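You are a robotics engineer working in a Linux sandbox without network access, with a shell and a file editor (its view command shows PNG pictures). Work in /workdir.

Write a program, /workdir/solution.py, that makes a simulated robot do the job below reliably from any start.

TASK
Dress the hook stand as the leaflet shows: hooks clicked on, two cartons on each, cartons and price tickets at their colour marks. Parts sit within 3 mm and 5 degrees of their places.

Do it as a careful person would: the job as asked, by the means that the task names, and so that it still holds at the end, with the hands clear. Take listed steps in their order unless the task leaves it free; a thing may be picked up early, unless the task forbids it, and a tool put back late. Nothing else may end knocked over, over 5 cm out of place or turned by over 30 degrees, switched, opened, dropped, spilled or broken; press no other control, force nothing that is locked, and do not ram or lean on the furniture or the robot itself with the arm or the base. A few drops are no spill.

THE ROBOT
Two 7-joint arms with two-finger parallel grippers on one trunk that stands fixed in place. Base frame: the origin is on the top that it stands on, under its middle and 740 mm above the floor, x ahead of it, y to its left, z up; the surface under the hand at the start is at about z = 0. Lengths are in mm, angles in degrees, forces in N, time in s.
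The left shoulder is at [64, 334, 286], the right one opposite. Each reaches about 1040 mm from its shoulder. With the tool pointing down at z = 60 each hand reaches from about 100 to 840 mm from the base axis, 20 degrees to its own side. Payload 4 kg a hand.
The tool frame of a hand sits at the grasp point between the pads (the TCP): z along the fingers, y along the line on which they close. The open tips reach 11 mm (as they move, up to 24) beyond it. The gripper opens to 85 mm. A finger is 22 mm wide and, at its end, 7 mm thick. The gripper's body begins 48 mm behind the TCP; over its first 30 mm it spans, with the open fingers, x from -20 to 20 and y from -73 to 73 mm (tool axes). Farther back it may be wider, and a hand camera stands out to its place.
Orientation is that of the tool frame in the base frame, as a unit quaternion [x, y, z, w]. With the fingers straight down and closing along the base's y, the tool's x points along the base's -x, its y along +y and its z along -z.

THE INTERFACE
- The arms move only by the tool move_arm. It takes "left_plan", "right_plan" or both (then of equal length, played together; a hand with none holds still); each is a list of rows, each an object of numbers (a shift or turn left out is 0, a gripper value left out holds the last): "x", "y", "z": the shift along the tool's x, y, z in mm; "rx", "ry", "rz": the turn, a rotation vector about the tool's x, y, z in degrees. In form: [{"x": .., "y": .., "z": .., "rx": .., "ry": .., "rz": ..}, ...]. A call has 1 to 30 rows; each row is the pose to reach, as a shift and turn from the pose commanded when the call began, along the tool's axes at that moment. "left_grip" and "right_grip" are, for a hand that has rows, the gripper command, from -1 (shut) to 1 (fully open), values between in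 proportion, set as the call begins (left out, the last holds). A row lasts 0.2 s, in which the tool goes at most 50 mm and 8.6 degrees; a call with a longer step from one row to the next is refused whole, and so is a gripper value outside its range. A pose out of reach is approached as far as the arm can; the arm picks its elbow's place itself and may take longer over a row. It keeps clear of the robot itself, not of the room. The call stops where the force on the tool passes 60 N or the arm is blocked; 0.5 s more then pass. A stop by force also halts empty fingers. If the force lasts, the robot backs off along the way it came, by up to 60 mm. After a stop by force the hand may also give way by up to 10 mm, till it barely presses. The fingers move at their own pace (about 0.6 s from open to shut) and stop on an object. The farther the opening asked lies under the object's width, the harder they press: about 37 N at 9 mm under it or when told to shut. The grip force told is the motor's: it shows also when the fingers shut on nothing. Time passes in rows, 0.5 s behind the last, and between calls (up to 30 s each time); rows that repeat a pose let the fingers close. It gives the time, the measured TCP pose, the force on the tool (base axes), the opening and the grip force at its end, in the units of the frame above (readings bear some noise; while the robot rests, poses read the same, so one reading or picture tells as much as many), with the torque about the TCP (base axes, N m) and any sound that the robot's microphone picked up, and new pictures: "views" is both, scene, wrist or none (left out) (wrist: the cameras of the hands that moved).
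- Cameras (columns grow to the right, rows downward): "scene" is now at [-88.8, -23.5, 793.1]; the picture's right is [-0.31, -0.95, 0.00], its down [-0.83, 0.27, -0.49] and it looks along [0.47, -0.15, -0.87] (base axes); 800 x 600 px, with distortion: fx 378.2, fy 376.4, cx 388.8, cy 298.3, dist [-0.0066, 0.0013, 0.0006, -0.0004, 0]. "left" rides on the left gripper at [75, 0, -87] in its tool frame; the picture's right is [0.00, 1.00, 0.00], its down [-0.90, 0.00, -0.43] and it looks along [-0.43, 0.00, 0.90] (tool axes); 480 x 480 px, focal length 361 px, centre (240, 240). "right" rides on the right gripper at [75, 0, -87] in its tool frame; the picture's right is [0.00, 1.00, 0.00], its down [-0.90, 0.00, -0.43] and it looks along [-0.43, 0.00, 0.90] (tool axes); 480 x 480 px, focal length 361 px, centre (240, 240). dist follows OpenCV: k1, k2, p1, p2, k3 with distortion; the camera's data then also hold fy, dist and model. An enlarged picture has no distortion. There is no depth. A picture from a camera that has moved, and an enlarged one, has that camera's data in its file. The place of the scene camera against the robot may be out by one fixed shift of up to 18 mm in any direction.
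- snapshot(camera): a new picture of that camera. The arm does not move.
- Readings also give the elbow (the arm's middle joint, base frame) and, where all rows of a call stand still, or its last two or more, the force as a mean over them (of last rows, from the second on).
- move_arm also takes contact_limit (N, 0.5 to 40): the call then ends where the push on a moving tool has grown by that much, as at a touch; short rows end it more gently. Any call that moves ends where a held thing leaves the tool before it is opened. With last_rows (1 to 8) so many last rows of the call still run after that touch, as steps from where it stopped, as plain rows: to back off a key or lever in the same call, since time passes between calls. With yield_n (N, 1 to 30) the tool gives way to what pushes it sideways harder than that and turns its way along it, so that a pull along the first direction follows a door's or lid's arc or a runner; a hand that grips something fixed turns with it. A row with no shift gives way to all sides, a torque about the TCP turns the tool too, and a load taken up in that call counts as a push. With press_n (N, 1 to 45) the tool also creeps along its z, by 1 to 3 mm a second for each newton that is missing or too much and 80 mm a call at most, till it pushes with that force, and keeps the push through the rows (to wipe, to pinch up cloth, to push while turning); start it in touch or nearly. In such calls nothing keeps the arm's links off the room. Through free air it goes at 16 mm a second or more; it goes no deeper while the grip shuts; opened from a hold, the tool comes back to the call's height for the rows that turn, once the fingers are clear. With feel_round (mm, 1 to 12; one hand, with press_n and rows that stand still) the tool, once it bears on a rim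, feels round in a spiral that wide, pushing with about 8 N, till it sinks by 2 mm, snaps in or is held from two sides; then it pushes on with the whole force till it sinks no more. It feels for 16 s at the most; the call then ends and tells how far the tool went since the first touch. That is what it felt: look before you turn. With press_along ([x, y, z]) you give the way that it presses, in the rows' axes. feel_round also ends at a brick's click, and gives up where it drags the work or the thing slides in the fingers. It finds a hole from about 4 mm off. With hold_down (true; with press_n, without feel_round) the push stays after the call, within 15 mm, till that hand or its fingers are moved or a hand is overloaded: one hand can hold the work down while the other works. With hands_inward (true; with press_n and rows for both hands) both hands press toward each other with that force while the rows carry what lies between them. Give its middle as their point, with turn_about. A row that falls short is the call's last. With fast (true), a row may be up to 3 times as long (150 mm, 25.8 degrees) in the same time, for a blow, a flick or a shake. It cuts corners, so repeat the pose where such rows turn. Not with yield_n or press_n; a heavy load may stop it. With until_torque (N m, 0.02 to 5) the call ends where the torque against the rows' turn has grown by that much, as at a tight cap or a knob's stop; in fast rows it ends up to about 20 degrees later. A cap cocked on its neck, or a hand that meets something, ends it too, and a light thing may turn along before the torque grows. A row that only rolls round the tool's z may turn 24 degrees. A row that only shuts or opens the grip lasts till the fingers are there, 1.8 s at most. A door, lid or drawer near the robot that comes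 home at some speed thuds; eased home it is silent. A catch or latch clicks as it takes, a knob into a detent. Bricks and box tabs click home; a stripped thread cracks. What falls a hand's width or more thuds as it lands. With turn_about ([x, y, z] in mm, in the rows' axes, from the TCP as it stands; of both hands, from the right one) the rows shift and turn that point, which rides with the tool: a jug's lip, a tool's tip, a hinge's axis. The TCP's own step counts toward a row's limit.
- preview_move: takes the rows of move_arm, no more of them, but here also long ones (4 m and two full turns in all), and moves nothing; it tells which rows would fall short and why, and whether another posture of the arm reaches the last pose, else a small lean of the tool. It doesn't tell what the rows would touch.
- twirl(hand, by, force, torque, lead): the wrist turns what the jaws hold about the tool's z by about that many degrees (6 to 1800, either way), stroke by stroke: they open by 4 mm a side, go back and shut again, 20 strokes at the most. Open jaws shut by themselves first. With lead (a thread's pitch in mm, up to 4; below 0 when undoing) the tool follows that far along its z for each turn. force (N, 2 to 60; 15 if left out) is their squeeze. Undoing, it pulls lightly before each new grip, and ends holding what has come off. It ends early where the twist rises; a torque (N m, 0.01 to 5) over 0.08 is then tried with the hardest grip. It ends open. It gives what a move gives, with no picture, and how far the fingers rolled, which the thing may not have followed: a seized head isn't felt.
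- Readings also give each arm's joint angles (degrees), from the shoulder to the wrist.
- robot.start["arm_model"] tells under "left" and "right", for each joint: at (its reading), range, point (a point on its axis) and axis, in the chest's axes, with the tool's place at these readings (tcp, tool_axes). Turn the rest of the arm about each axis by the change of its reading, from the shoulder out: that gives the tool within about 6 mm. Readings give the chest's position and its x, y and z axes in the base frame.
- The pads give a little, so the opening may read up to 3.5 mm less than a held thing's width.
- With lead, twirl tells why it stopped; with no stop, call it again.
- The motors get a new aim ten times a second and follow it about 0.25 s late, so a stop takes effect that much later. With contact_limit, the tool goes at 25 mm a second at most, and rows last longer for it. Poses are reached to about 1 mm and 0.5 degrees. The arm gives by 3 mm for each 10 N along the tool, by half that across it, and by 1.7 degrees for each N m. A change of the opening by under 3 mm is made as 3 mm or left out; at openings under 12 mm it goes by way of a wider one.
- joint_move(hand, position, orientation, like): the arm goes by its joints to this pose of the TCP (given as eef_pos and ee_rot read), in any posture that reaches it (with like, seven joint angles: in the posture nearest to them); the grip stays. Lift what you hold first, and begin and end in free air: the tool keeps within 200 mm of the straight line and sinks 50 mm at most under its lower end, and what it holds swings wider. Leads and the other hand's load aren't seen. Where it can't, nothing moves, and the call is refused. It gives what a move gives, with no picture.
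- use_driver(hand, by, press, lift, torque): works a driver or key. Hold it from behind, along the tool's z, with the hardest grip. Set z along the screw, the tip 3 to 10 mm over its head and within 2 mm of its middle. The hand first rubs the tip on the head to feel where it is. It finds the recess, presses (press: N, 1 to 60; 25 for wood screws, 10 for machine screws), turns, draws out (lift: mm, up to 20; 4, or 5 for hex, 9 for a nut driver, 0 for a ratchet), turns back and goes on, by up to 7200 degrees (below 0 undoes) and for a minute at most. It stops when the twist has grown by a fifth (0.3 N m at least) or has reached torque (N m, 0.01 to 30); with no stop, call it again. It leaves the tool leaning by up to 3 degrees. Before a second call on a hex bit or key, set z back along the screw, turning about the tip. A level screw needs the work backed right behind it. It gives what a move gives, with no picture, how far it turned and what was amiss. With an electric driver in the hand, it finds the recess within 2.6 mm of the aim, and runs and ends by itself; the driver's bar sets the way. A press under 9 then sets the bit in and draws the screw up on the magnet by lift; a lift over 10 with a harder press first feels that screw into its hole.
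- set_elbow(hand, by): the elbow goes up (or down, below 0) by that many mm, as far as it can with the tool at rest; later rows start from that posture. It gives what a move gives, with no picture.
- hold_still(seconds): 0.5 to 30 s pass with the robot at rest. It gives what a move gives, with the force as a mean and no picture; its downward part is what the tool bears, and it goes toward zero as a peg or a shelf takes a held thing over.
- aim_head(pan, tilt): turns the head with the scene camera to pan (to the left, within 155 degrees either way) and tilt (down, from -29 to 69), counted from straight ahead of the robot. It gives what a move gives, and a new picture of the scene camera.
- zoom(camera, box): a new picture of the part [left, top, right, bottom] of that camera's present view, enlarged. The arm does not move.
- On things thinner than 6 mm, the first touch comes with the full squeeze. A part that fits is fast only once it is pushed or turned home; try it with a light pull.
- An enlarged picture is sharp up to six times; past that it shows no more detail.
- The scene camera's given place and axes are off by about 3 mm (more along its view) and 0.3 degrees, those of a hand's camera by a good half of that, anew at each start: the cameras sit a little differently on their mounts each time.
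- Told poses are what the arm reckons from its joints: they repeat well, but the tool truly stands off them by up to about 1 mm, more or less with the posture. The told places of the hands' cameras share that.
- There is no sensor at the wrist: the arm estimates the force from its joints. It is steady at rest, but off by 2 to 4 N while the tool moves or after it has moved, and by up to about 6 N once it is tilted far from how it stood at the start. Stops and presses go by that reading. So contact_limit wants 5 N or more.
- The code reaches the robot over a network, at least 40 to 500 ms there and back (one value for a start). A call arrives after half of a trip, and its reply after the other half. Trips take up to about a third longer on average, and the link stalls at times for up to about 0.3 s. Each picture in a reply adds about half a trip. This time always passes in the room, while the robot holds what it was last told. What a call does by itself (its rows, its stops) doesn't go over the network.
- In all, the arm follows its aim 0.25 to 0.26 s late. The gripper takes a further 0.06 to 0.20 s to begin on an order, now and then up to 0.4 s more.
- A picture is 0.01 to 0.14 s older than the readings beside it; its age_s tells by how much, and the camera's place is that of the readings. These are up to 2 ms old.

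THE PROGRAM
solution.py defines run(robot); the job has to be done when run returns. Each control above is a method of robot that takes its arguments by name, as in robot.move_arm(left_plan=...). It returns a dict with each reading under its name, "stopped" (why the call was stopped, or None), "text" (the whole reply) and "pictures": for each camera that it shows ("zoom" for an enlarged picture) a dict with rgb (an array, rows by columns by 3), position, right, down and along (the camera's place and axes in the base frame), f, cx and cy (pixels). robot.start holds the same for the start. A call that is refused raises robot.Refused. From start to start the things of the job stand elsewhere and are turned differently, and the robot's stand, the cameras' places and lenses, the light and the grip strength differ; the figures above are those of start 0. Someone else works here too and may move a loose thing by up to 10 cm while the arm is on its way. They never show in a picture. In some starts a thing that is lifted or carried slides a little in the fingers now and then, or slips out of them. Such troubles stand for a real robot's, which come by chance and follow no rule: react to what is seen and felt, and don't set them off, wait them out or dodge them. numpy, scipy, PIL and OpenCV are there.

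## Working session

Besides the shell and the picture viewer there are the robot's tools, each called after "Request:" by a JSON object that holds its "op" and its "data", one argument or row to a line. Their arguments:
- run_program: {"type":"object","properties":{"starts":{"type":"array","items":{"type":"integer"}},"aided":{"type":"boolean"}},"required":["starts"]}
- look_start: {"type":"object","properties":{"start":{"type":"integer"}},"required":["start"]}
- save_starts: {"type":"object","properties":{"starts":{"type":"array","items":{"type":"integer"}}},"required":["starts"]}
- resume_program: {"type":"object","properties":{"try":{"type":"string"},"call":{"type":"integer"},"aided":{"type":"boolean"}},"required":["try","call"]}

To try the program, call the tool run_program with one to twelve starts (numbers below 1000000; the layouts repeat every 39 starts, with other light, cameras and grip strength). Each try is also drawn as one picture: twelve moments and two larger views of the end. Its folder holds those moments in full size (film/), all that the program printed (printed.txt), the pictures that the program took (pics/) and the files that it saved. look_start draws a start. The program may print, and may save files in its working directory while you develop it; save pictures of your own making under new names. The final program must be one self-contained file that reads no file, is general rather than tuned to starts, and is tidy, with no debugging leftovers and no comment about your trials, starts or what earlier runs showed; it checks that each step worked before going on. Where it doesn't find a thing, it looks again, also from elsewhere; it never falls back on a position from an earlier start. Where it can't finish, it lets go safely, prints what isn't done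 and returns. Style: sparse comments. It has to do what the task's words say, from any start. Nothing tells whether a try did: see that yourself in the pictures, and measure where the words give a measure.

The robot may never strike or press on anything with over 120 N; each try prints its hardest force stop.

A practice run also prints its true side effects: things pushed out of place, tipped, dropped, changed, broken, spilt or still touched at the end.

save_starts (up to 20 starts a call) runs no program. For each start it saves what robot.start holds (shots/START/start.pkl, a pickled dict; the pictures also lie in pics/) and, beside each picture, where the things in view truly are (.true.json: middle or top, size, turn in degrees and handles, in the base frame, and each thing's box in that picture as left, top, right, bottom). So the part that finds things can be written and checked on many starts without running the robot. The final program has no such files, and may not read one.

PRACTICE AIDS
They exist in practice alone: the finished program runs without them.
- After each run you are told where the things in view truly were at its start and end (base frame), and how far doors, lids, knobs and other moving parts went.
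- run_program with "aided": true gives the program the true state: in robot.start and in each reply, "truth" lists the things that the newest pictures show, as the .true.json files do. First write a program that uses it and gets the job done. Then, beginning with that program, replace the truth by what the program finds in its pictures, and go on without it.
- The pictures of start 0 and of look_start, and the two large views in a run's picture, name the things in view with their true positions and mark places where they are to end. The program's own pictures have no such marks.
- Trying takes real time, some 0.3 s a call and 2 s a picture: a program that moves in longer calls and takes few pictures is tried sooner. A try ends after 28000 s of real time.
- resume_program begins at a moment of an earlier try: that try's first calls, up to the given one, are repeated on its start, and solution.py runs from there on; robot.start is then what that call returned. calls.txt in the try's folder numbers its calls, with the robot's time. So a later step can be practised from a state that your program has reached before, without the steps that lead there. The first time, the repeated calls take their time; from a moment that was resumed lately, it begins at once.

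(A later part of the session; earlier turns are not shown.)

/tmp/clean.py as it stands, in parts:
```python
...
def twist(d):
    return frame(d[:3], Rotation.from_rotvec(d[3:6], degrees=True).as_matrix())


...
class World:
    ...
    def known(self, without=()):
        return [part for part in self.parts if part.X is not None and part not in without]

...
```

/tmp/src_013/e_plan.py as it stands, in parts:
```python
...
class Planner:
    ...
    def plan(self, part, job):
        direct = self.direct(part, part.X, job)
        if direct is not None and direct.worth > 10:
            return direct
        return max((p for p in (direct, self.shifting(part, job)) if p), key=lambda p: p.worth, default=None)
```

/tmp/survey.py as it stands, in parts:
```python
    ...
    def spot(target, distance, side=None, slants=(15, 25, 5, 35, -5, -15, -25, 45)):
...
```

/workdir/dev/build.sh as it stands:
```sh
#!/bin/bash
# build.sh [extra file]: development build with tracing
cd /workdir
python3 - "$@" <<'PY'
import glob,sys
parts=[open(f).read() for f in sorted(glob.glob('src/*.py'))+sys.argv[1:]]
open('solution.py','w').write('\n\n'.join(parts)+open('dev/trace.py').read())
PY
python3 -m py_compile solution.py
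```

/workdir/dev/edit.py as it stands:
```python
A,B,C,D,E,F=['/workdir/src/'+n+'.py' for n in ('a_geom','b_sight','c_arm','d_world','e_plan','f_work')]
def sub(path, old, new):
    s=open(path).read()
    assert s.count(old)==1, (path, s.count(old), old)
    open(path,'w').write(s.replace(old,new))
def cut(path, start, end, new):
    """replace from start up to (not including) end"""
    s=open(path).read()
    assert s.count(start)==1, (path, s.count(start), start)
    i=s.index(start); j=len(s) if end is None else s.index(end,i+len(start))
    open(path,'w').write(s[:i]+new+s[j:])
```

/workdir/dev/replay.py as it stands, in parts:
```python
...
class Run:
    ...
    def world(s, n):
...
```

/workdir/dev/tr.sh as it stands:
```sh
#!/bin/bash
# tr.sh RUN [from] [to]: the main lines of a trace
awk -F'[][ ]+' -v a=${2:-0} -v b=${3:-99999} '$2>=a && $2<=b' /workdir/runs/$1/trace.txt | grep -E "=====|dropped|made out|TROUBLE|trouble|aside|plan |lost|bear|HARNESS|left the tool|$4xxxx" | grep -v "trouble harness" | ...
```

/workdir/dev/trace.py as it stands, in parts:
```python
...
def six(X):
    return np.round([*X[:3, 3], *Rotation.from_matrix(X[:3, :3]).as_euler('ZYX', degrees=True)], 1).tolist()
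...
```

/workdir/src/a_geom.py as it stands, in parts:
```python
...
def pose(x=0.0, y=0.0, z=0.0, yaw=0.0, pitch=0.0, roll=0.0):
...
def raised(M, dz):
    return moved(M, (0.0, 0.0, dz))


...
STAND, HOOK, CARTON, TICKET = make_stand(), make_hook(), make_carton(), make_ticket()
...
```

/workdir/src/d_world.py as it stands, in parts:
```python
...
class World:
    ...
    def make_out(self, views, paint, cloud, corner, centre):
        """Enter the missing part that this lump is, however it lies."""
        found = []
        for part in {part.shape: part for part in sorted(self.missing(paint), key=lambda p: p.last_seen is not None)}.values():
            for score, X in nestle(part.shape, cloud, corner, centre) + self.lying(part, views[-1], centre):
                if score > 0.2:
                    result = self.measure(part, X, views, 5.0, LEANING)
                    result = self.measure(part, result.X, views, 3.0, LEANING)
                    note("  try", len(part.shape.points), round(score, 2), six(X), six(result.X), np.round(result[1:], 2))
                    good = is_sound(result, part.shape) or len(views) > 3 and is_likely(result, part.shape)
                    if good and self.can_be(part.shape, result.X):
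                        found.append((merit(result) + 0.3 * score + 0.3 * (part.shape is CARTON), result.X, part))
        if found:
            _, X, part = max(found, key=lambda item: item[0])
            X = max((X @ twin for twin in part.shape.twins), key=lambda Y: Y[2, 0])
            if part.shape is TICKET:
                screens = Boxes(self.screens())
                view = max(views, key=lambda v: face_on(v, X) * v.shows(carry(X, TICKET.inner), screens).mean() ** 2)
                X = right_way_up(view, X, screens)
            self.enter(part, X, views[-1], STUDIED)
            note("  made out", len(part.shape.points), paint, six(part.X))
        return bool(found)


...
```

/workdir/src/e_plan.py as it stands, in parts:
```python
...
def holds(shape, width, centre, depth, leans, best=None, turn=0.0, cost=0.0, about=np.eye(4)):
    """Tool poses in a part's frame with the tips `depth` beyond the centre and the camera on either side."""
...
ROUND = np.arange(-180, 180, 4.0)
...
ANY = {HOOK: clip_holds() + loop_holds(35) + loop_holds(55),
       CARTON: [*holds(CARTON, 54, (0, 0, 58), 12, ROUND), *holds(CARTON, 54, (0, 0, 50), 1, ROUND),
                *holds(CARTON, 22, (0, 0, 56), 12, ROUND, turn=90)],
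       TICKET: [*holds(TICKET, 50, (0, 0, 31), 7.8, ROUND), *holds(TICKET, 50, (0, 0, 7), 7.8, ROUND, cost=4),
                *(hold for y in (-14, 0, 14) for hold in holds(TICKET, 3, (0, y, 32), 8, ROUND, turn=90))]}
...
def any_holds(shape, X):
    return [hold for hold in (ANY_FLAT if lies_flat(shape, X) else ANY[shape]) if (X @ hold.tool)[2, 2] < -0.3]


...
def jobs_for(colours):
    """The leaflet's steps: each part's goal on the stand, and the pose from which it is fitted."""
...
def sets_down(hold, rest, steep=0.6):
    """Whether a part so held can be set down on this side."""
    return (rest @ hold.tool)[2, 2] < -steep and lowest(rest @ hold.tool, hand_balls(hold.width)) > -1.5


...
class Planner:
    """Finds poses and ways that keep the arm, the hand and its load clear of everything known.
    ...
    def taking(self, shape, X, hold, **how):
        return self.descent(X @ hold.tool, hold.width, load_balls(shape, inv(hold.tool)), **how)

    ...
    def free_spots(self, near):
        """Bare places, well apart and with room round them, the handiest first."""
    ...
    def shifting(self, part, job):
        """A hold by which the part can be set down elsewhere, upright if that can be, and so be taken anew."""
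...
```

Request:
{"op": "run_program", "data": {
  "starts": [62,63,64,65,66,67,68,69,70,71,72,73]
}}

```text
start 62: the program ran to its end; ended at 621 s after 339 calls; force stops 0; side effects: none; picture: runs/039_start62/film.png
truly, at the start (base frame, mm): plaster carton middle [423.0, -656.0, 49.0], turned 88.0 degrees; plaster carton middle [295.0, 210.0, 49.0], turned 54.0 degrees; plaster ticket middle [132.0, -9.0, 27.0], turned 55.0 degrees; floss carton middle [445.0, 34.0, 49.0], turned 129.0 degrees; floss ticket middle [191.0, -50.0, 27.0], turned 55.0 degrees; bud carton middle [477.0, -766.0, 49.0], turned -40.0 degrees; bud carton middle [201.0, 113.0, 49.0], turned 103.0 degrees; bud ticket middle [102.0, 11.0, 27.0], turned 55.0 degrees; hair tie carton middle [443.0, 220.0, 49.0], turned -119.0 degrees; hair tie carton middle [379.0, -556.0, 49.0], turned 81.0 degrees; hair tie ticket middle [161.0, -30.0, 27.0], turned 55.0 degrees; loop hook middle [475.0, -489.0, 11.0], turned 109.0 degrees; loop hook middle [239.0, -505.0, 11.0], turned 84.0 degrees; loop hook middle [237.0, -594.0, 11.0], turned 122.0 degrees; loop hook middle [344.0, -15.0, 11.0], turned 104.0 degrees; hook stand middle [355.0, -250.0, 90.0], turned 90.0 degrees
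truly, at the end (base frame, mm): plaster carton middle [332.0, -379.0, 116.0], turned -90.0 degrees; plaster carton middle [361.0, -380.0, 119.0], turned -90.0 degrees; plaster ticket middle [423.0, -379.0, 31.0], turned 91.0 degrees; floss carton middle [360.0, -294.0, 119.0], turned 90.0 degrees; floss carton middle [332.0, -293.0, 116.0], turned 89.0 degrees; floss ticket middle [423.0, -293.0, 31.0], turned -90.0 degrees; bud carton middle [332.0, -207.0, 116.0], turned -90.0 degrees; bud carton middle [360.0, -207.0, 119.0], turned 90.0 degrees; bud ticket middle [423.0, -207.0, 31.0], turned 90.0 degrees; hair tie carton middle [360.0, -121.0, 119.0], turned 90.0 degrees; hair tie carton middle [332.0, -121.0, 116.0], turned 90.0 degrees; hair tie ticket middle [423.0, -120.0, 31.0], turned 91.0 degrees; loop hook middle [344.0, -207.0, 165.0], turned 91.0 degrees; loop hook middle [344.0, -379.0, 165.0], turned 90.0 degrees; loop hook middle [344.0, -293.0, 165.0], turned 91.0 degrees; loop hook middle [344.0, -120.0, 165.0], turned 91.0 degrees
The stand is dressed.
calls 339 clock 621.2 cpu 63

start 63: the program ran to its end; ended at 573 s after 316 calls; force stops 0; side effects: none; picture: runs/039_start63/film.png
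truly, at the start (base frame, mm): plaster carton middle [483.0, -638.0, 49.0], turned 68.0 degrees; plaster carton middle [308.0, 161.0, 49.0], turned 126.0 degrees; plaster ticket middle [142.0, -38.0, 27.0], turned 79.0 degrees; floss carton middle [499.0, -17.0, 49.0], turned -36.0 degrees; floss ticket middle [213.0, -52.0, 27.0], turned 79.0 degrees; bud carton middle [377.0, -687.0, 49.0], turned 152.0 degrees; bud carton middle [379.0, 69.0, 49.0], turned 70.0 degrees; bud ticket middle [107.0, -31.0, 27.0], turned 79.0 degrees; hair tie carton middle [424.0, 164.0, 49.0], turned -115.0 degrees; hair tie ticket middle [178.0, -45.0, 27.0], turned 79.0 degrees; loop hook middle [490.0, -546.0, 11.0], turned 87.0 degrees; loop hook middle [338.0, -504.0, 11.0], turned 62.0 degrees; loop hook middle [249.0, -577.0, 11.0], turned 97.0 degrees; loop hook middle [363.0, -14.0, 11.0], turned 105.0 degrees; hook stand middle [355.0, -250.0, 90.0], turned 90.0 degrees
truly, at the end (base frame, mm): plaster carton middle [332.0, -379.0, 116.0], turned 90.0 degrees; plaster carton middle [361.0, -379.0, 119.0], turned 90.0 degrees; plaster ticket middle [423.0, -380.0, 31.0], turned 91.0 degrees; floss carton middle [361.0, -293.0, 119.0], turned -90.0 degrees; floss carton middle [332.0, -292.0, 116.0], turned 90.0 degrees; floss ticket middle [423.0, -293.0, 31.0], turned 89.0 degrees; bud carton middle [333.0, -207.0, 117.0], turned 90.0 degrees; bud carton middle [361.0, -207.0, 119.0], turned 90.0 degrees; bud ticket middle [423.0, -206.0, 31.0], turned 90.0 degrees; hair tie carton middle [361.0, -121.0, 119.0], turned 90.0 degrees; hair tie carton middle [333.0, -121.0, 117.0], turned -90.0 degrees; hair tie ticket middle [423.0, -121.0, 31.0], turned -91.0 degrees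; loop hook middle [344.0, -121.0, 165.0], turned 90.0 degrees; loop hook middle [344.0, -293.0, 165.0], turned 90.0 degrees; loop hook middle [344.0, -207.0, 165.0], turned 90.0 degrees; loop hook middle [344.0, -379.0, 165.0], turned 90.0 degrees
The stand is dressed.
calls 316 clock 573.4 cpu 47

start 64: the program ran to its end; ended at 561 s after 281 calls; force stops 0; side effects: none; picture: runs/039_start64/film.png
truly, at the start (base frame, mm): plaster carton middle [463.0, -596.0, 49.0], turned -77.0 degrees; plaster carton middle [244.0, 260.0, 49.0], turned 164.0 degrees; plaster ticket middle [120.0, -74.0, 27.0], turned 102.0 degrees; floss carton middle [461.0, 51.0, 49.0], turned -176.0 degrees; floss carton middle [331.0, -802.0, 49.0], turned 120.0 degrees; floss ticket middle [190.0, -58.0, 27.0], turned 102.0 degrees; bud carton middle [472.0, -696.0, 49.0], turned 99.0 degrees; bud carton middle [313.0, 149.0, 49.0], turned -86.0 degrees; bud ticket middle [85.0, -81.0, 27.0], turned 102.0 degrees; hair tie carton middle [507.0, 239.0, 49.0], turned 1.0 degrees; hair tie carton middle [380.0, -651.0, 49.0], turned 107.0 degrees; hair tie ticket middle [155.0, -66.0, 27.0], turned 102.0 degrees; loop hook middle [457.0, -500.0, 11.0], turned 97.0 degrees; loop hook middle [306.0, -508.0, 11.0], turned 86.0 degrees; loop hook middle [295.0, -622.0, 11.0], turned 108.0 degrees; loop hook middle [378.0, -25.0, 11.0], turned 96.0 degrees
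truly, at the end (base frame, mm): plaster carton middle [332.0, -379.0, 116.0], turned -90.0 degrees; plaster carton middle [360.0, -379.0, 119.0], turned 90.0 degrees; plaster ticket middle [423.0, -379.0, 31.0], turned 90.0 degrees; floss carton middle [360.0, -293.0, 119.0], turned 90.0 degrees; floss carton middle [332.0, -293.0, 116.0], turned 90.0 degrees; floss ticket middle [423.0, -292.0, 31.0], turned -90.0 degrees; bud carton middle [332.0, -206.0, 116.0], turned 90.0 degrees; bud carton middle [360.0, -207.0, 119.0], turned -90.0 degrees; bud ticket middle [423.0, -207.0, 31.0], turned 91.0 degrees; hair tie carton middle [360.0, -121.0, 119.0], turned 90.0 degrees; hair tie carton middle [333.0, -121.0, 117.0], turned 90.0 degrees; hair tie ticket middle [423.0, -121.0, 31.0], turned 90.0 degrees; loop hook middle [344.0, -207.0, 165.0], turned 90.0 degrees; loop hook middle [344.0, -121.0, 165.0], turned 90.0 degrees; loop hook middle [344.0, -379.0, 165.0], turned 89.0 degrees; loop hook middle [344.0, -293.0, 165.0], turned 90.0 degrees
The stand is dressed.
calls 281 clock 561.0 cpu 56

start 65: the program ran to its end; ended at 843 s after 478 calls; force stops 0; side effects: none; picture: runs/039_start65/film.png
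truly, at the start (base frame, mm): plaster carton middle [344.0, -404.0, 49.0], turned -152.0 degrees; plaster carton middle [198.0, 329.0, 49.0], turned -18.0 degrees; plaster ticket middle [-30.0, 102.0, 27.0], turned 98.0 degrees; floss carton middle [323.0, 200.0, 49.0], turned 169.0 degrees; floss carton middle [332.0, -513.0, 49.0], turned 119.0 degrees; floss ticket middle [42.0, 112.0, 27.0], turned 98.0 degrees; bud carton middle [257.0, -494.0, 49.0], turned 144.0 degrees; bud carton middle [158.0, 167.0, 49.0], turned -91.0 degrees; bud ticket middle [-65.0, 97.0, 27.0], turned 98.0 degrees; hair tie carton middle [194.0, 409.0, 49.0], turned 88.0 degrees; hair tie carton middle [92.0, -533.0, 49.0], turned -75.0 degrees; hair tie ticket middle [6.0, 107.0, 27.0], turned 98.0 degrees; loop hook middle [247.0, -416.0, 11.0], turned 97.0 degrees; loop hook middle [228.0, -331.0, 11.0], turned 101.0 degrees; loop hook middle [316.0, 148.0, 11.0], turned 95.0 degrees; hook stand middle [205.0, -100.0, 90.0], turned 90.0 degrees
truly, at the end (base frame, mm): plaster carton middle [182.0, -229.0, 116.0], turned -90.0 degrees; plaster carton middle [209.0, -229.0, 119.0], turned -90.0 degrees; plaster ticket middle [273.0, -228.0, 31.0], turned 90.0 degrees; floss carton middle [210.0, -143.0, 119.0], turned 90.0 degrees; floss carton middle [182.0, -143.0, 116.0], turned 90.0 degrees; floss ticket middle [273.0, -142.0, 31.0], turned 91.0 degrees; bud carton middle [182.0, -56.0, 116.0], turned 90.0 degrees; bud carton middle [210.0, -58.0, 119.0], turned -90.0 degrees; bud ticket middle [273.0, -57.0, 31.0], turned -90.0 degrees; hair tie carton middle [210.0, 29.0, 119.0], turned -90.0 degrees; hair tie carton middle [182.0, 29.0, 116.0], turned -90.0 degrees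; hair tie ticket middle [273.0, 29.0, 31.0], turned 90.0 degrees; loop hook middle [194.0, -57.0, 165.0], turned 91.0 degrees; loop hook middle [194.0, -229.0, 165.0], turned 91.0 degrees; loop hook middle [194.0, 29.0, 165.0], turned 90.0 degrees; loop hook middle [194.0, -143.0, 165.0], turned 90.0 degrees
The stand is dressed.
calls 478 clock 842.6 cpu 85

start 66: the program ran to its end; ended at 668 s after 319 calls; force stops 0; side effects: none; picture: runs/039_start66/film.png
truly, at the start (base frame, mm): plaster carton middle [432.0, -597.0, 49.0], turned 5.0 degrees; plaster carton middle [339.0, 172.0, 49.0], turned -87.0 degrees; plaster ticket middle [180.0, -27.0, 27.0], turned 95.0 degrees; floss carton middle [417.0, 107.0, 49.0], turned 158.0 degrees; floss carton middle [373.0, -753.0, 49.0], turned 83.0 degrees; floss ticket middle [252.0, -20.0, 27.0], turned 95.0 degrees; bud carton middle [286.0, 83.0, 49.0], turned 89.0 degrees; bud ticket middle [145.0, -30.0, 27.0], turned 95.0 degrees; hair tie carton middle [296.0, 245.0, 49.0], turned 19.0 degrees; hair tie carton middle [314.0, -634.0, 49.0], turned 166.0 degrees; hair tie ticket middle [216.0, -23.0, 27.0], turned 95.0 degrees; loop hook middle [413.0, -544.0, 11.0], turned 91.0 degrees; loop hook middle [248.0, -560.0, 11.0], turned 88.0 degrees; loop hook middle [222.0, -616.0, 11.0], turned 93.0 degrees; loop hook middle [342.0, -37.0, 11.0], turned 77.0 degrees; hook stand middle [305.0, -300.0, 90.0], turned 90.0 degrees
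truly, at the end (base frame, mm): plaster carton middle [310.0, -429.0, 119.0], turned -90.0 degrees; plaster carton middle [281.0, -429.0, 116.0], turned 91.0 degrees; plaster ticket middle [373.0, -430.0, 31.0], turned 90.0 degrees; floss carton middle [282.0, -343.0, 116.0], turned 90.0 degrees; floss carton middle [309.0, -343.0, 119.0], turned -90.0 degrees; floss ticket middle [373.0, -344.0, 31.0], turned 90.0 degrees; bud carton middle [282.0, -257.0, 117.0], turned -90.0 degrees; bud carton middle [310.0, -257.0, 119.0], turned 90.0 degrees; bud ticket middle [373.0, -257.0, 31.0], turned 90.0 degrees; hair tie carton middle [282.0, -172.0, 117.0], turned 90.0 degrees; hair tie carton middle [310.0, -172.0, 119.0], turned 90.0 degrees; hair tie ticket middle [373.0, -172.0, 31.0], turned 89.0 degrees; loop hook middle [294.0, -171.0, 165.0], turned 90.0 degrees; loop hook middle [294.0, -257.0, 165.0], turned 90.0 degrees; loop hook middle [294.0, -343.0, 165.0], turned 91.0 degrees; loop hook middle [294.0, -429.0, 165.0], turned 90.0 degrees
The stand is dressed.
calls 319 clock 667.4 cpu 44

start 67: the program ran to its end; ended at 530 s after 281 calls; force stops 0; side effects: none; picture: runs/039_start67/film.png
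truly, at the start (base frame, mm): plaster carton middle [413.0, -699.0, 49.0], turned -61.0 degrees; plaster carton middle [244.0, 212.0, 49.0], turned -14.0 degrees; plaster ticket middle [140.0, -9.0, 27.0], turned 79.0 degrees; floss carton middle [428.0, 55.0, 49.0], turned -122.0 degrees; floss carton middle [424.0, -778.0, 49.0], turned 168.0 degrees; floss ticket middle [211.0, -23.0, 27.0], turned 79.0 degrees; bud carton middle [308.0, -812.0, 49.0], turned 80.0 degrees; bud carton middle [303.0, 10.0, 49.0], turned 125.0 degrees; bud ticket middle [105.0, -2.0, 27.0], turned 79.0 degrees; hair tie carton middle [303.0, 122.0, 49.0], turned -95.0 degrees; hair tie carton middle [317.0, -731.0, 49.0], turned -63.0 degrees; hair tie ticket middle [176.0, -16.0, 27.0], turned 79.0 degrees; loop hook middle [412.0, -586.0, 11.0], turned 87.0 degrees; loop hook middle [227.0, -565.0, 11.0], turned 114.0 degrees; loop hook middle [213.0, -648.0, 11.0], turned 67.0 degrees; loop hook middle [365.0, -62.0, 11.0], turned 96.0 degrees
truly, at the end (base frame, mm): plaster carton middle [282.0, -429.0, 116.0], turned -90.0 degrees; plaster carton middle [310.0, -429.0, 119.0], turned -90.0 degrees; plaster ticket middle [373.0, -428.0, 31.0], turned 90.0 degrees; floss carton middle [310.0, -343.0, 119.0], turned 90.0 degrees; floss carton middle [282.0, -343.0, 116.0], turned 90.0 degrees; floss ticket middle [373.0, -343.0, 31.0], turned 90.0 degrees; bud carton middle [311.0, -257.0, 119.0], turned -90.0 degrees; bud carton middle [283.0, -257.0, 117.0], turned 90.0 degrees; bud ticket middle [373.0, -256.0, 31.0], turned 91.0 degrees; hair tie carton middle [311.0, -171.0, 119.0], turned 90.0 degrees; hair tie carton middle [282.0, -171.0, 116.0], turned -90.0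 degrees; hair tie ticket middle [373.0, -171.0, 31.0], turned 90.0 degrees; loop hook middle [294.0, -257.0, 165.0], turned 90.0 degrees; loop hook middle [294.0, -429.0, 165.0], turned 91.0 degrees; loop hook middle [294.0, -343.0, 165.0], turned 90.0 degrees; loop hook middle [294.0, -171.0, 165.0], turned 90.0 degrees
The stand is dressed.
calls 281 clock 529.9 cpu 37

start 68: the program ran to its end; ended at 527 s after 287 calls; force stops 0; side effects: none; picture: runs/039_start68/film.png
truly, at the start (base frame, mm): plaster carton middle [391.0, -530.0, 49.0], turned -134.0 degrees; plaster carton middle [231.0, 194.0, 49.0], turned -150.0 degrees; plaster ticket middle [120.0, 83.0, 27.0], turned 112.0 degrees; floss carton middle [266.0, 278.0, 49.0], turned 56.0 degrees; floss ticket middle [187.0, 110.0, 27.0], turned 112.0 degrees; bud carton middle [334.0, -717.0, 49.0], turned -18.0 degrees; bud carton middle [327.0, 132.0, 49.0], turned 171.0 degrees; bud ticket middle [86.0, 70.0, 27.0], turned 112.0 degrees; hair tie carton middle [415.0, 199.0, 49.0], turned 33.0 degrees; hair tie carton middle [309.0, -584.0, 49.0], turned -123.0 degrees; hair tie ticket middle [153.0, 97.0, 27.0], turned 112.0 degrees; loop hook middle [382.0, -435.0, 11.0], turned 84.0 degrees; loop hook middle [235.0, -483.0, 11.0], turned 93.0 degrees; loop hook middle [322.0, 39.0, 11.0], turned 83.0 degrees; hook stand middle [255.0, -200.0, 90.0], turned 90.0 degrees
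truly, at the end (base frame, mm): plaster carton middle [233.0, -329.0, 117.0], turned -90.0 degrees; plaster carton middle [261.0, -330.0, 119.0], turned 90.0 degrees; plaster ticket middle [323.0, -329.0, 31.0], turned 90.0 degrees; floss carton middle [260.0, -244.0, 119.0], turned -90.0 degrees; floss carton middle [232.0, -244.0, 116.0], turned 90.0 degrees; floss ticket middle [323.0, -242.0, 31.0], turned 91.0 degrees; bud carton middle [232.0, -157.0, 116.0], turned -90.0 degrees; bud carton middle [261.0, -156.0, 119.0], turned 90.0 degrees; bud ticket middle [323.0, -156.0, 31.0], turned 90.0 degrees; hair tie carton middle [260.0, -72.0, 119.0], turned -90.0 degrees; hair tie carton middle [232.0, -71.0, 116.0], turned -90.0 degrees; hair tie ticket middle [323.0, -70.0, 31.0], turned 91.0 degrees; loop hook middle [244.0, -157.0, 165.0], turned 90.0 degrees; loop hook middle [244.0, -243.0, 165.0], turned 91.0 degrees; loop hook middle [244.0, -329.0, 165.0], turned 90.0 degrees; loop hook middle [244.0, -71.0, 165.0], turned 90.0 degrees
The stand is dressed.
calls 287 clock 526.5 cpu 32

start 69: the program ran to its end; ended at 611 s after 317 calls; force stops 0; side effects: none; picture: runs/039_start69/film.png
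truly, at the start (base frame, mm): plaster carton middle [419.0, -566.0, 49.0], turned -126.0 degrees; plaster carton middle [397.0, 260.0, 49.0], turned 30.0 degrees; plaster ticket middle [161.0, -7.0, 27.0], turned 79.0 degrees; floss carton middle [498.0, 3.0, 49.0], turned -15.0 degrees; floss carton middle [210.0, -515.0, 49.0], turned 91.0 degrees; floss ticket middle [232.0, -21.0, 27.0], turned 79.0 degrees; bud carton middle [331.0, 150.0, 49.0], turned 129.0 degrees; bud ticket middle [126.0, 0.0, 27.0], turned 79.0 degrees; hair tie carton middle [431.0, 165.0, 49.0], turned -126.0 degrees; hair tie carton middle [343.0, -595.0, 49.0], turned -155.0 degrees; hair tie ticket middle [196.0, -14.0, 27.0], turned 79.0 degrees; loop hook middle [476.0, -491.0, 11.0], turned 106.0 degrees; loop hook middle [300.0, -505.0, 11.0], turned 85.0 degrees; loop hook middle [248.0, -580.0, 11.0], turned 90.0 degrees; loop hook middle [359.0, -8.0, 11.0], turned 90.0 degrees; hook stand middle [355.0, -250.0, 90.0], turned 90.0 degrees
truly, at the end (base frame, mm): plaster carton middle [332.0, -379.0, 116.0], turned -90.0 degrees; plaster carton middle [360.0, -380.0, 119.0], turned 90.0 degrees; plaster ticket middle [423.0, -379.0, 31.0], turned 90.0 degrees; floss carton middle [361.0, -293.0, 119.0], turned -90.0 degrees; floss carton middle [332.0, -293.0, 116.0], turned 90.0 degrees; floss ticket middle [423.0, -292.0, 31.0], turned -89.0 degrees; bud carton middle [333.0, -207.0, 117.0], turned -89.0 degrees; bud carton middle [360.0, -207.0, 119.0], turned 90.0 degrees; bud ticket middle [423.0, -207.0, 31.0], turned 91.0 degrees; hair tie carton middle [362.0, -120.0, 119.0], turned 90.0 degrees; hair tie carton middle [333.0, -121.0, 117.0], turned -90.0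 degrees; hair tie ticket middle [423.0, -121.0, 31.0], turned -89.0 degrees; loop hook middle [344.0, -379.0, 165.0], turned 89.0 degrees; loop hook middle [344.0, -207.0, 165.0], turned 90.0 degrees; loop hook middle [344.0, -121.0, 165.0], turned 90.0 degrees; loop hook middle [344.0, -293.0, 165.0], turned 91.0 degrees
The stand is dressed.
calls 315 clock 611.0 cpu 44

start 70: the program ran to its end; ended at 952 s after 478 calls; force stops 0; side effects: none; picture: runs/039_start70/film.png
truly, at the start (base frame, mm): plaster carton middle [494.0, -606.0, 49.0], turned -74.0 degrees; plaster carton middle [256.0, 174.0, 49.0], turned 171.0 degrees; plaster ticket middle [143.0, -137.0, 27.0], turned 63.0 degrees; floss carton middle [483.0, -64.0, 49.0], turned 6.0 degrees; floss carton middle [321.0, -800.0, 49.0], turned -118.0 degrees; floss ticket middle [207.0, -170.0, 27.0], turned 63.0 degrees; bud carton middle [413.0, -758.0, 49.0], turned 152.0 degrees; bud carton middle [451.0, 18.0, 49.0], turned -172.0 degrees; bud ticket middle [111.0, -121.0, 27.0], turned 63.0 degrees; hair tie carton middle [373.0, 101.0, 49.0], turned 87.0 degrees; hair tie carton middle [418.0, -666.0, 49.0], turned -116.0 degrees; hair tie ticket middle [175.0, -154.0, 27.0], turned 63.0 degrees; loop hook middle [475.0, -538.0, 11.0], turned 100.0 degrees; loop hook middle [339.0, -526.0, 11.0], turned 94.0 degrees; loop hook middle [286.0, -665.0, 11.0], turned 92.0 degrees; loop hook middle [321.0, 4.0, 11.0], turned 62.0 degrees
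truly, at the end (base frame, mm): plaster carton middle [332.0, -428.0, 116.0], turned -90.0 degrees; plaster carton middle [360.0, -429.0, 119.0], turned 90.0 degrees; plaster ticket middle [424.0, -428.0, 31.0], turned 90.0 degrees; floss carton middle [361.0, -343.0, 119.0], turned -90.0 degrees; floss carton middle [332.0, -343.0, 116.0], turned 90.0 degrees; floss ticket middle [423.0, -343.0, 31.0], turned -90.0 degrees; bud carton middle [332.0, -256.0, 116.0], turned 90.0 degrees; bud carton middle [360.0, -257.0, 119.0], turned 90.0 degrees; bud ticket middle [423.0, -257.0, 31.0], turned 91.0 degrees; hair tie carton middle [361.0, -171.0, 119.0], turned 90.0 degrees; hair tie carton middle [332.0, -171.0, 116.0], turned -90.0 degrees; hair tie ticket middle [423.0, -171.0, 31.0], turned -91.0 degrees; loop hook middle [344.0, -257.0, 165.0], turned 90.0 degrees; loop hook middle [344.0, -171.0, 165.0], turned 90.0 degrees; loop hook middle [344.0, -429.0, 165.0], turned 90.0 degrees; loop hook middle [344.0, -343.0, 165.0], turned 90.0 degrees
The stand is dressed.
calls 477 clock 951.4 cpu 92

start 71: the program ran to its end; ended at 542 s after 298 calls; force stops 0; side effects: none; picture: runs/039_start71/film.png
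truly, at the start (base frame, mm): plaster carton middle [482.0, -622.0, 49.0], turned 113.0 degrees; plaster carton middle [359.0, 232.0, 49.0], turned -120.0 degrees; plaster ticket middle [255.0, 7.0, 27.0], turned 83.0 degrees; floss carton middle [432.0, 86.0, 49.0], turned 21.0 degrees; floss ticket middle [327.0, -2.0, 27.0], turned 83.0 degrees; bud carton middle [415.0, -798.0, 49.0], turned 122.0 degrees; bud carton middle [292.0, 149.0, 49.0], turned 106.0 degrees; bud ticket middle [220.0, 11.0, 27.0], turned 83.0 degrees; hair tie carton middle [425.0, 169.0, 49.0], turned 77.0 degrees; hair tie carton middle [411.0, -667.0, 49.0], turned -137.0 degrees; hair tie ticket middle [291.0, 3.0, 27.0], turned 83.0 degrees; loop hook middle [477.0, -526.0, 11.0], turned 70.0 degrees; loop hook middle [299.0, -502.0, 11.0], turned 68.0 degrees; loop hook middle [204.0, -586.0, 11.0], turned 73.0 degrees; loop hook middle [414.0, 6.0, 11.0], turned 81.0 degrees; hook stand middle [355.0, -250.0, 90.0], turned 90.0 degrees
truly, at the end (base frame, mm): plaster carton middle [360.0, -379.0, 119.0], turned 90.0 degrees; plaster carton middle [332.0, -378.0, 116.0], turned 90.0 degrees; plaster ticket middle [424.0, -379.0, 31.0], turned -90.0 degrees; floss carton middle [332.0, -293.0, 116.0], turned -90.0 degrees; floss carton middle [360.0, -293.0, 119.0], turned -90.0 degrees; floss ticket middle [423.0, -293.0, 31.0], turned 90.0 degrees; bud carton middle [361.0, -207.0, 119.0], turned 90.0 degrees; bud carton middle [332.0, -207.0, 116.0], turned 90.0 degrees; bud ticket middle [423.0, -207.0, 31.0], turned 90.0 degrees; hair tie carton middle [333.0, -121.0, 117.0], turned 90.0 degrees; hair tie carton middle [360.0, -121.0, 119.0], turned -90.0 degrees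; hair tie ticket middle [423.0, -120.0, 31.0], turned -90.0 degrees; loop hook middle [344.0, -293.0, 165.0], turned 90.0 degrees; loop hook middle [344.0, -121.0, 165.0], turned 90.0 degrees; loop hook middle [344.0, -379.0, 165.0], turned 90.0 degrees; loop hook middle [344.0, -207.0, 165.0], turned 90.0 degrees
The stand is dressed.
calls 298 clock 541.8 cpu 43

start 72: the program ran to its end; ended at 564 s after 267 calls; force stops 0; side effects: none; picture: runs/039_start72/film.png
truly, at the start (base frame, mm): plaster carton middle [414.0, -550.0, 49.0], turned 117.0 degrees; plaster carton middle [297.0, 202.0, 49.0], turned 121.0 degrees; plaster ticket middle [117.0, -100.0, 27.0], turned 115.0 degrees; floss carton middle [332.0, 68.0, 49.0], turned 62.0 degrees; floss carton middle [445.0, -688.0, 49.0], turned 155.0 degrees; floss ticket middle [183.0, -70.0, 27.0], turned 115.0 degrees; bud carton middle [447.0, -760.0, 49.0], turned 61.0 degrees; bud carton middle [471.0, 49.0, 49.0], turned 148.0 degrees; bud ticket middle [85.0, -116.0, 27.0], turned 115.0 degrees; hair tie carton middle [388.0, 191.0, 49.0], turned 108.0 degrees; hair tie carton middle [344.0, -562.0, 49.0], turned -136.0 degrees; hair tie ticket middle [150.0, -85.0, 27.0], turned 115.0 degrees; loop hook middle [481.0, -474.0, 11.0], turned 92.0 degrees; loop hook middle [302.0, -489.0, 11.0], turned 105.0 degrees; loop hook middle [248.0, -557.0, 11.0], turned 83.0 degrees; loop hook middle [364.0, -9.0, 11.0], turned 95.0 degrees
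truly, at the end (base frame, mm): plaster carton middle [331.0, -379.0, 116.0], turned 90.0 degrees; plaster carton middle [361.0, -378.0, 119.0], turned 90.0 degrees; plaster ticket middle [423.0, -379.0, 31.0], turned 90.0 degrees; floss carton middle [359.0, -293.0, 119.0], turned -90.0 degrees; floss carton middle [333.0, -293.0, 117.0], turned 90.0 degrees; floss ticket middle [423.0, -293.0, 31.0], turned 90.0 degrees; bud carton middle [332.0, -207.0, 116.0], turned 90.0 degrees; bud carton middle [360.0, -207.0, 119.0], turned 90.0 degrees; bud ticket middle [423.0, -207.0, 31.0], turned 89.0 degrees; hair tie carton middle [361.0, -121.0, 119.0], turned -90.0 degrees; hair tie carton middle [332.0, -121.0, 116.0], turned -90.0 degrees; hair tie ticket middle [423.0, -121.0, 31.0], turned 90.0 degrees; loop hook middle [344.0, -379.0, 165.0], turned 90.0 degrees; loop hook middle [344.0, -293.0, 165.0], turned 90.0 degrees; loop hook middle [344.0, -207.0, 165.0], turned 90.0 degrees; loop hook middle [344.0, -121.0, 165.0], turned 90.0 degrees
The stand is dressed.
calls 267 clock 564.0 cpu 32

start 73: the program ran to its end; ended at 1153 s after 510 calls; force stops 0; side effects: none; picture: runs/039_start73/film.png
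truly, at the start (base frame, mm): plaster carton middle [335.0, -717.0, 49.0], turned -100.0 degrees; plaster carton middle [384.0, 266.0, 49.0], turned 178.0 degrees; plaster ticket middle [129.0, -84.0, 27.0], turned 97.0 degrees; floss carton middle [455.0, 102.0, 49.0], turned 51.0 degrees; floss carton middle [199.0, -809.0, 49.0], turned -141.0 degrees; floss ticket middle [200.0, -75.0, 27.0], turned 97.0 degrees; bud carton middle [494.0, -599.0, 49.0], turned -53.0 degrees; bud carton middle [463.0, 6.0, 49.0], turned 174.0 degrees; bud ticket middle [93.0, -89.0, 27.0], turned 97.0 degrees; hair tie carton middle [477.0, 235.0, 49.0], turned 77.0 degrees; hair tie ticket middle [164.0, -79.0, 27.0], turned 97.0 degrees; loop hook middle [401.0, -572.0, 11.0], turned 110.0 degrees; loop hook middle [205.0, -406.0, 11.0], turned 80.0 degrees; loop hook middle [185.0, -487.0, 11.0], turned 84.0 degrees; loop hook middle [357.0, 23.0, 11.0], turned 96.0 degrees; hook stand middle [355.0, -250.0, 90.0], turned 90.0 degrees
truly, at the end (base frame, mm): plaster carton middle [332.0, -379.0, 116.0], turned 90.0 degrees; plaster carton middle [361.0, -379.0, 119.0], turned -90.0 degrees; plaster ticket middle [129.0, -84.0, 27.0], turned 97.0 degrees; floss carton middle [360.0, -292.0, 119.0], turned -90.0 degrees; floss carton middle [332.0, -293.0, 116.0], turned -90.0 degrees; floss ticket middle [200.0, -75.0, 27.0], turned 97.0 degrees; bud carton middle [457.0, -649.0, 27.0], turned -15.0 degrees; bud carton middle [332.0, -207.0, 116.0], turned 89.0 degrees; bud ticket middle [93.0, -89.0, 27.0], turned 97.0 degrees; hair tie carton middle [360.0, -121.0, 119.0], turned -90.0 degrees; hair tie carton middle [332.0, -121.0, 116.0], turned 90.0 degrees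; hair tie ticket middle [164.0, -79.0, 27.0], turned 97.0 degrees; loop hook middle [344.0, -380.0, 165.0], turned 89.0 degrees; loop hook middle [344.0, -121.0, 165.0], turned 89.0 degrees; loop hook middle [344.0, -293.0, 165.0], turned 90.0 degrees; loop hook middle [344.0, -207.0, 165.0], turned 89.0 degrees
Stopped: the front blue carton can't be fitted.
Not done: front blue carton, red ticket, green ticket, blue ticket, yellow ticket.
calls 510 clock 1152.8 cpu 147
```

```bash
cd /workdir && dev/tr.sh 039_start73 170 | grep -vE "plan fit|  ! " | cut -c1-150 | head -44
```

```text
[181  382.5] ===== back green carton
[195  413.2] ===== back blue carton
[203  427.5] trouble the held thing left the tool
[204  429.5] dropped [ 480. -466.    0.]
[210  438.1] ===== back blue carton
[221  461.8]   made out 372 blue [516.7, -524.5, 10.7, -61.1, -89.4, -90.7]
[234  494.3] ===== back yellow carton
[259  540.5] ===== front red carton
[272  570.9] ===== front green carton
[286  604.8] ===== front blue carton
[286  604.8] plan shift blue [516.7, -524.5, 10.7, -61.1, -89.4, -90.7] 2.0 [0.0, 52.0, 180.0] (76, 2) [420.0, -580.0, 0.0, 24.9, 0.0, 0.0]
[311  656.4] trouble the held thing left the tool
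[312  658.4] dropped [ 426. -511.    0.]
[318  667.0] ===== front blue carton
[331  696.1]   made out 372 blue [439.4, -602.4, 26.3, -157.9, -0.1, -89.9]
[331  696.1] TROUBLE there is no way to take the part
[332  703.6] ===== front yellow carton
[348  738.7] ===== front blue carton
[360  765.6]   made out 372 blue [439.5, -602.5, 26.2, -157.9, -0.1, -89.9]
[360  765.6] TROUBLE there is no way to take the part
[361  772.5] ===== front blue carton
[373  798.3]   made out 372 blue [439.5, -602.5, 26.3, -157.9, -0.2, -89.9]
[373  798.3] TROUBLE there is no way to take the part
[374  805.9] ===== front blue carton
[386  831.8]   made out 372 blue [439.5, -602.6, 26.2, -157.9, -0.1, -89.8]
[386  831.8] TROUBLE there is no way to take the part
[387  838.6] ===== front blue carton
[400  866.2]   made out 372 blue [439.4, -602.4, 26.3, -157.8, -0.1, -89.9]
[400  866.2] TROUBLE there is no way to take the part
[401  873.3] ===== front blue carton
[413  899.5]   made out 372 blue [439.5, -602.3, 26.2, -157.9, -0.1, -90.0]
[413  899.5] TROUBLE there is no way to take the part
[414  906.3] ===== front blue carton
[426  932.2]   made out 372 blue [439.4, -602.4, 26.3, -157.8, -0.1, -89.9]
[426  932.2] TROUBLE there is no way to take the part
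[427  940.0] ===== front blue carton
[440  967.6]   made out 372 blue [439.4, -602.4, 26.3, -157.9, -0.1, -89.9]
[440  967.6] TROUBLE there is no way to take the part
[441  975.2] ===== front blue carton
[453 1001.4]   made out 372 blue [439.4, -602.4, 26.0, -157.8, -0.0, -90.0]
[453 1001.4] TROUBLE there is no way to take the part
[454 1009.3] ===== front blue carton
[467 1036.8]   made out 372 blue [439.3, -602.2, 26.4, -157.8, -0.1, -90.0]
[467 1036.8] TROUBLE there is no way to take the part
```

```bash
cd /workdir && cat > /tmp/t73.py <<'E'
import sys; sys.path.insert(0,'/workdir/dev')
import os; os.environ['UPTO']='331'
from replay import *
R=Run('039_start73'); W=R.world(331)
print('top',W.top, 'strangers', [(F[:2,3].round().tolist(),h[:2].round().tolist()) for F,h in W.strangers])
for p in W.known(): 
    if p.on_stand is None: print(p.paint,len(p.shape.points),six(p.X))
part=[p for p in W.parts if p.shape is CARTON and p.paint=='blue' and p.on_stand is None][0]
part.X=pose(439.4, -602.4, 26.3, -157.9, -0.1, -89.9)
job=[j for j in jobs_for(W.colours) if j.name=='front blue carton'][0]
P=Planner(W.reach,W,(part,))
H=any_holds(CARTON,part.X); print(len(H))
T=[(P.taking(CARTON,part.X,h),h) for h in H]
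print([(round(d.ease,1),h.width, six(part.X@h.tool)[2:]) for d,h in T if d.ease>-5][:10])
print('spots',len(P.free_spots(part.middle)))
print([sum(sets_down(h,r) for d,h in T if d.ease>1) for r in CARTON.rests])
print(P.shifting(part,job))
E
python3 /tmp/t73.py 2>&1 | tail -14 | cut -c1-900
```

```text
<string>:1966: UserWarning: Gimbal lock detected. Setting third angle to zero since it is not possible to uniquely determine all angles.
<string>:1911: UserWarning: Gimbal lock detected. Setting third angle to zero since it is not possible to uniquely determine all angles.
replay ended: KeyboardInterrupt()
top (array([-190., -950.]), array([550., 450.])) strangers [([-180.0, -700.0], [10.0, 190.0]), ([-160.0, -690.0], [10.0, 200.0]), ([-140.0, -680.0], [10.0, 210.0]), ([-120.0, -670.0], [10.0, 220.0]), ([-100.0, -670.0], [10.0, 220.0]), ([-80.0, -690.0], [10.0, 240.0]), ([-60.0, -690.0], [10.0, 240.0]), ([-40.0, -680.0], [10.0, 250.0]), ([-20.0, -680.0], [10.0, 250.0]), ([0.0, -680.0], [10.0, 250.0]), ([20.0, -680.0], [10.0, 250.0]), ([40.0, -660.0], [10.0, 230.0]), ([60.0, -710.0], [10.0, 180.0]), ([80.0, -750.0], [10.0, 120.0]), ([100.0, -790.0], [10.0, 60.0])]
yellow 372 [479.0, 236.8, -1.6, 166.6, -0.3, -0.1]
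red 176 [129.5, -82.5, 7.5, 8.4, 0.7, 0.2]
green 176 [201.7, -74.5, 7.9, 8.0, -0.2, -0.7]
blue 176 [94.3, -87.3, 7.6, 7.8, -0.1, 0.0]
yellow 176 [165.7, -78.7, 7.9, 7.9, 0.3, -0.4]
58
[(6.2, 22, [37.0, -67.8, -30.1, 179.9]), (6.2, 22, [37.0, 112.2, 30.1, -179.9]), (3.3, 22, [37.4, -67.9, -26.1, 179.9]), (3.3, 22, [37.4, 112.1, 26.1, -179.9]), (2.7, 22, [37.8, -67.9, -22.1, 179.9]), (2.7, 22, [37.8, 112.1, 22.1, -179.9]), (5.2, 22, [38.0, -67.9, -18.1, 179.9]), (5.2, 22, [38.0, 112.1, 18.1, -179.9]), (8.0, 22, [38.3, -67.9, -14.1, 179.9]), (8.0, 22, [38.3, 112.1, 14.1, -179.9])]
spots 20
[np.int64(0), np.int64(0), np.int64(0)]
None
```

```bash
cd /workdir && cat >> /tmp/t73.py <<'E'
print(sorted({round(math.degrees(math.atan2(h.tool[1,2],-h.tool[2,2]))) for h in ANY[CARTON] if h.width==22}))
for d,h in T:
    if h.width==22 and h.tool[0,1]>0: print(round(math.degrees(math.atan2(h.tool[1,2],-h.tool[2,2]))), round(d.ease,1), [bool(sets_down(h,r)) for r in CARTON.rests], end='; ')
E
python3 /tmp/t73.py 2>&1 | tail -2 | cut -c1-1800; cat dev/cover.py | head -50
```

```text
[-132, -128, -124, -120, -116, -112, -108, -104, -100, -96, -92, -88, -84, -80, -76, -72, -68, -64, -60, -56, -52, -48, -44, -40, -36, -32, -28, -24, -20, -16, -12, -8, -4, 0, 4, 8, 12, 16, 20, 24, 28, 32, 36, 40, 44, 48, 52, 56, 60, 64, 68, 72, 76, 80, 84, 88, 92, 96, 100, 104, 108, 112, 116, 120, 124, 128, 132]
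132 -inf [False, False, False]; 128 -inf [False, False, False]; 124 -inf [False, False, False]; 120 6.2 [False, False, False]; 116 3.3 [False, False, False]; 112 2.7 [False, False, False]; 108 5.2 [False, False, False]; 104 8.0 [False, False, False]; 100 8.0 [False, False, False]; 96 8.0 [False, False, False]; 92 8.0 [False, False, False]; 88 8.0 [False, False, False]; 84 8.0 [False, False, False]; 80 8.0 [False, False, False]; 76 8.0 [False, False, False]; 72 8.0 [False, False, False]; 68 8.0 [False, False, False]; 64 8.0 [False, False, False]; 60 8.0 [False, False, False]; 56 8.0 [False, False, False]; 52 -0.7 [True, False, False]; 48 -10.5 [True, False, False]; 44 -inf [True, False, False]; 40 -inf [True, False, False]; 36 -inf [True, False, False]; 32 -inf [True, False, False]; 28 -inf [True, False, False]; 24 -inf [True, False, False]; 20 -inf [True, False, False]; 
"""cover.py SEED N RUN...: drops parts at random in replayed worlds and follows the planner until it fits them."""
import sys,time,types; sys.path.insert(0,'/workdir/dev')
from replay import *
import warnings; warnings.simplefilter('ignore')
def dresser(W):
    d=Dresser.__new__(Dresser); d.world=W; d.arm=d.nearer=types.SimpleNamespace(reach=W.reach); d.farther=types.SimpleNamespace(reach=W.reach2); d.load=None; d.jobs=jobs_for(W.colours); d.hunt=lambda *a:None
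    for p in W.known():
        if p.on_stand is not None and p is not W.load:
            p.job=min((j for j in d.jobs if j.shape is p.shape),key=lambda j:apart(j.goal,p.on_stand)[0])
    return d
def case(r,seed):
    g=np.random.default_rng(seed)
    ns=sorted(r.snap); held=[n for a,n in zip(ns,ns[1:]) if any(p[3] for p in r.snap[n]['parts']) and not any(p[3] for p in r.snap[a]['parts'])]
    n=int(g.choice(held)); W=r.world(n); d=dresser(W); p=W.load
    job=[j for j in d.left() if j.shape is p.shape and j.paint==p.paint]
    if not job: return None
    if os.environ.get('ONLY') and SH[os.environ['ONLY']] is not p.shape: return None
    job=job[0]; a=p.middle*(1,1,0); b=(W.stand@job.near)[:3,3]*(1,1,0)
    obst=W.obstacles([p])
    for _ in range(200):
        xy=a+(b-a)*np.clip(g.uniform(-.3,1.1),0,1)+g.normal(0,45,3)*(1,1,0)
        yaw=g.uniform(-180,180)
        if os.environ.get('NEAR'):
            x={HOOK:g.normal(20,55),CARTON:g.uniform(25,150),TICKET:g.normal(110,45)}[p.shape]
            xy=carry(W.stand,(x,job.goal[1,3]+g.normal(0,30),0))*(1,1,0)
            if p.shape is CARTON and g.random()<.5: yaw=heading(W.stand)+g.normal(0,8)
        rests=[x for x in p.shape.rests if not (p.shape is TICKET and x[2,2]>.9)]
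        if p.shape is HOOK: rests=[rests[i] for i in (0,0,0,1,2,3,4,4)]
        if p.shape is CARTON: rests=[rests[i] for i in (0,0,1,1,1,2)]
        X=pose(*xy,yaw)@rests[g.integers(len(rests))]
        if W.on_plate(carry(X,p.shape.middle)): X=raised(X,PLATE)
        if W.depth_on_top(xy)>25 and obst.clearance(carry(X,p.shape.hull),0.)>-0.3 and obst.clearance(carry(X,p.shape.inner),0.)>0: break
    else: return None
    p.X=X; p.on_stand=None; p.job=None; W.load=None
    for q in W.parts:
        if q is not p and q.shape is p.shape and q.paint==p.paint and q.job is None: q.paint='none'
    return n,W,d,p,job
def follow(W,d,p,job):
    acts=[]
    for _ in range(9):
        try: plan=d.choose(job)
        except Trouble as t: return acts+['FAIL '+str(t)]
        acts.append(plan.action+('' if plan.part is p else '*')+f'{plan.worth:.0f}')
        q=plan.part
        if plan.action=='fit': return acts
        if plan.action=='unhang': q.X=q.on_stand=q.job=None; q.paint='none'
        else:
            q.X=plan.spot
            if q.shape is HOOK and q.X[2,2]<-.999: q.X=level(q.X,0)@pose(30)@HOOK.rests[4]
    return acts+['FAIL loop']
```

```bash
cd /workdir && sed -n 50,80p dev/cover.py && python3 - <<'E'
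import sys; sys.path.insert(0,'dev')
from edit import *
sub(E,'''                *holds(CARTON, 22, (0, 0, 56), 12, ROUND, turn=90)],''','''                *holds(CARTON, 22, (0, 0, 56), 12, ROUND, turn=90),
                *(hold for s in (-1, 1) for hold in holds(CARTON, 22, (0, -10 * s, 54), 8, s * np.arange(36, 57, 4), turn=90))],''')
sub(D,'key=lambda Y: Y[2, 0])','key=lambda Y: 2 * Y[2, 0] + Y[2, 1])')
sub('dev/cover.py','    p.X=X; p.on_stand=None;','    X=raised(X@pose(*p.shape.middle)@twist([0,0,0,*g.normal(0,.5,3)])@pose(*-p.shape.middle),g.uniform(-1.3,.6))\n    p.X=X; p.on_stand=None;')
sub('dev/cover.py','            q.X=plan.spot\n','            q.X=raised(plan.spot,np.random.default_rng(len(acts)+int(abs(plan.spot[0,3]))).uniform(-1.3,.6))\n')
E
dev/build.sh; python3 /tmp/t73.py 2>&1 | tail -5 | cut -c1-1300 | grep -v "^ "
```

```text
    return acts+['FAIL loop']
if __name__=='__main__':
    seed,N=int(sys.argv[1]),int(sys.argv[2]); runs={k:Run(k) for k in sys.argv[3:]}
    for s in range(seed,seed+N):
        k=list(runs)[s%len(runs)]; c=case(runs[k],s)
        if not c: continue
        n,W,d,p,job=c; X=p.X; t=time.process_time(); acts=follow(W,d,p,job)
        print(s,k,n,job.name,six(inv(W.stand)@X),'edge',round(W.depth_on_top(X[:3,3])),acts,round(time.process_time()-t),flush=True)
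spots 20
[np.int64(0), np.int64(0), np.int64(0)]
None
[-132, -128, -124, -120, -116, -112, -108, -104, -100, -96, -92, -88, -84, -80, -76, -72, -68, -64, -60, -56, -52, -48, -44, -40, -36, -32, -28, -24, -20, -16, -12, -8, -4, 0, 4, 8, 12, 16, 20, 24, 28, 32, 36, 40, 44, 48, 52, 56, 60, 64, 68, 72, 76, 80, 84, 88, 92, 96, 100, 104, 108, 112, 116, 120, 124, 128, 132]
132 -inf [False, False, False]; 128 -inf [False, False, False]; 124 -inf [False, False, False]; 120 6.2 [False, False, False]; 116 3.3 [False, False, False]; 112 2.7 [False, False, False]; 108 5.2 [False, False, False]; 104 8.0 [False, False, False]; 100 8.0 [False, False, False]; 96 8.0 [False, False, False]; 92 8.0 [False, False, False]; 88 8.0 [False, False, False]; 84 8.0 [False, False, False]; 80 8.0 [False, False, False]; 76 8.0 [False, False, False]; 72 8.0 [False, False, False]; 68 8.0 [False, False, False]; 64 8.0 [False, False, False]; 60 8.0 [False, False, False]; 56 8.0 [False, False, False]; 52 -0.7 [True, False, False]; 48 -10.5 [True, False, False]; 44 -inf [True, False, False]; 40 -inf [True, False, False]; 36 -inf [True, False, False]; 32 -inf [True, False, False]; 28 -inf [True, False, False]; 24 -inf [True, False, False]; 20 -inf [True, False, False]; 36 -inf [True, False, False]; 40 -inf [True, False, False]; 44 -inf [True, False, False]; 48 -10.8 [True, False, False]; 52 -0.9 [True, False, False]; 56 6.6 [False, False, False]; 
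```

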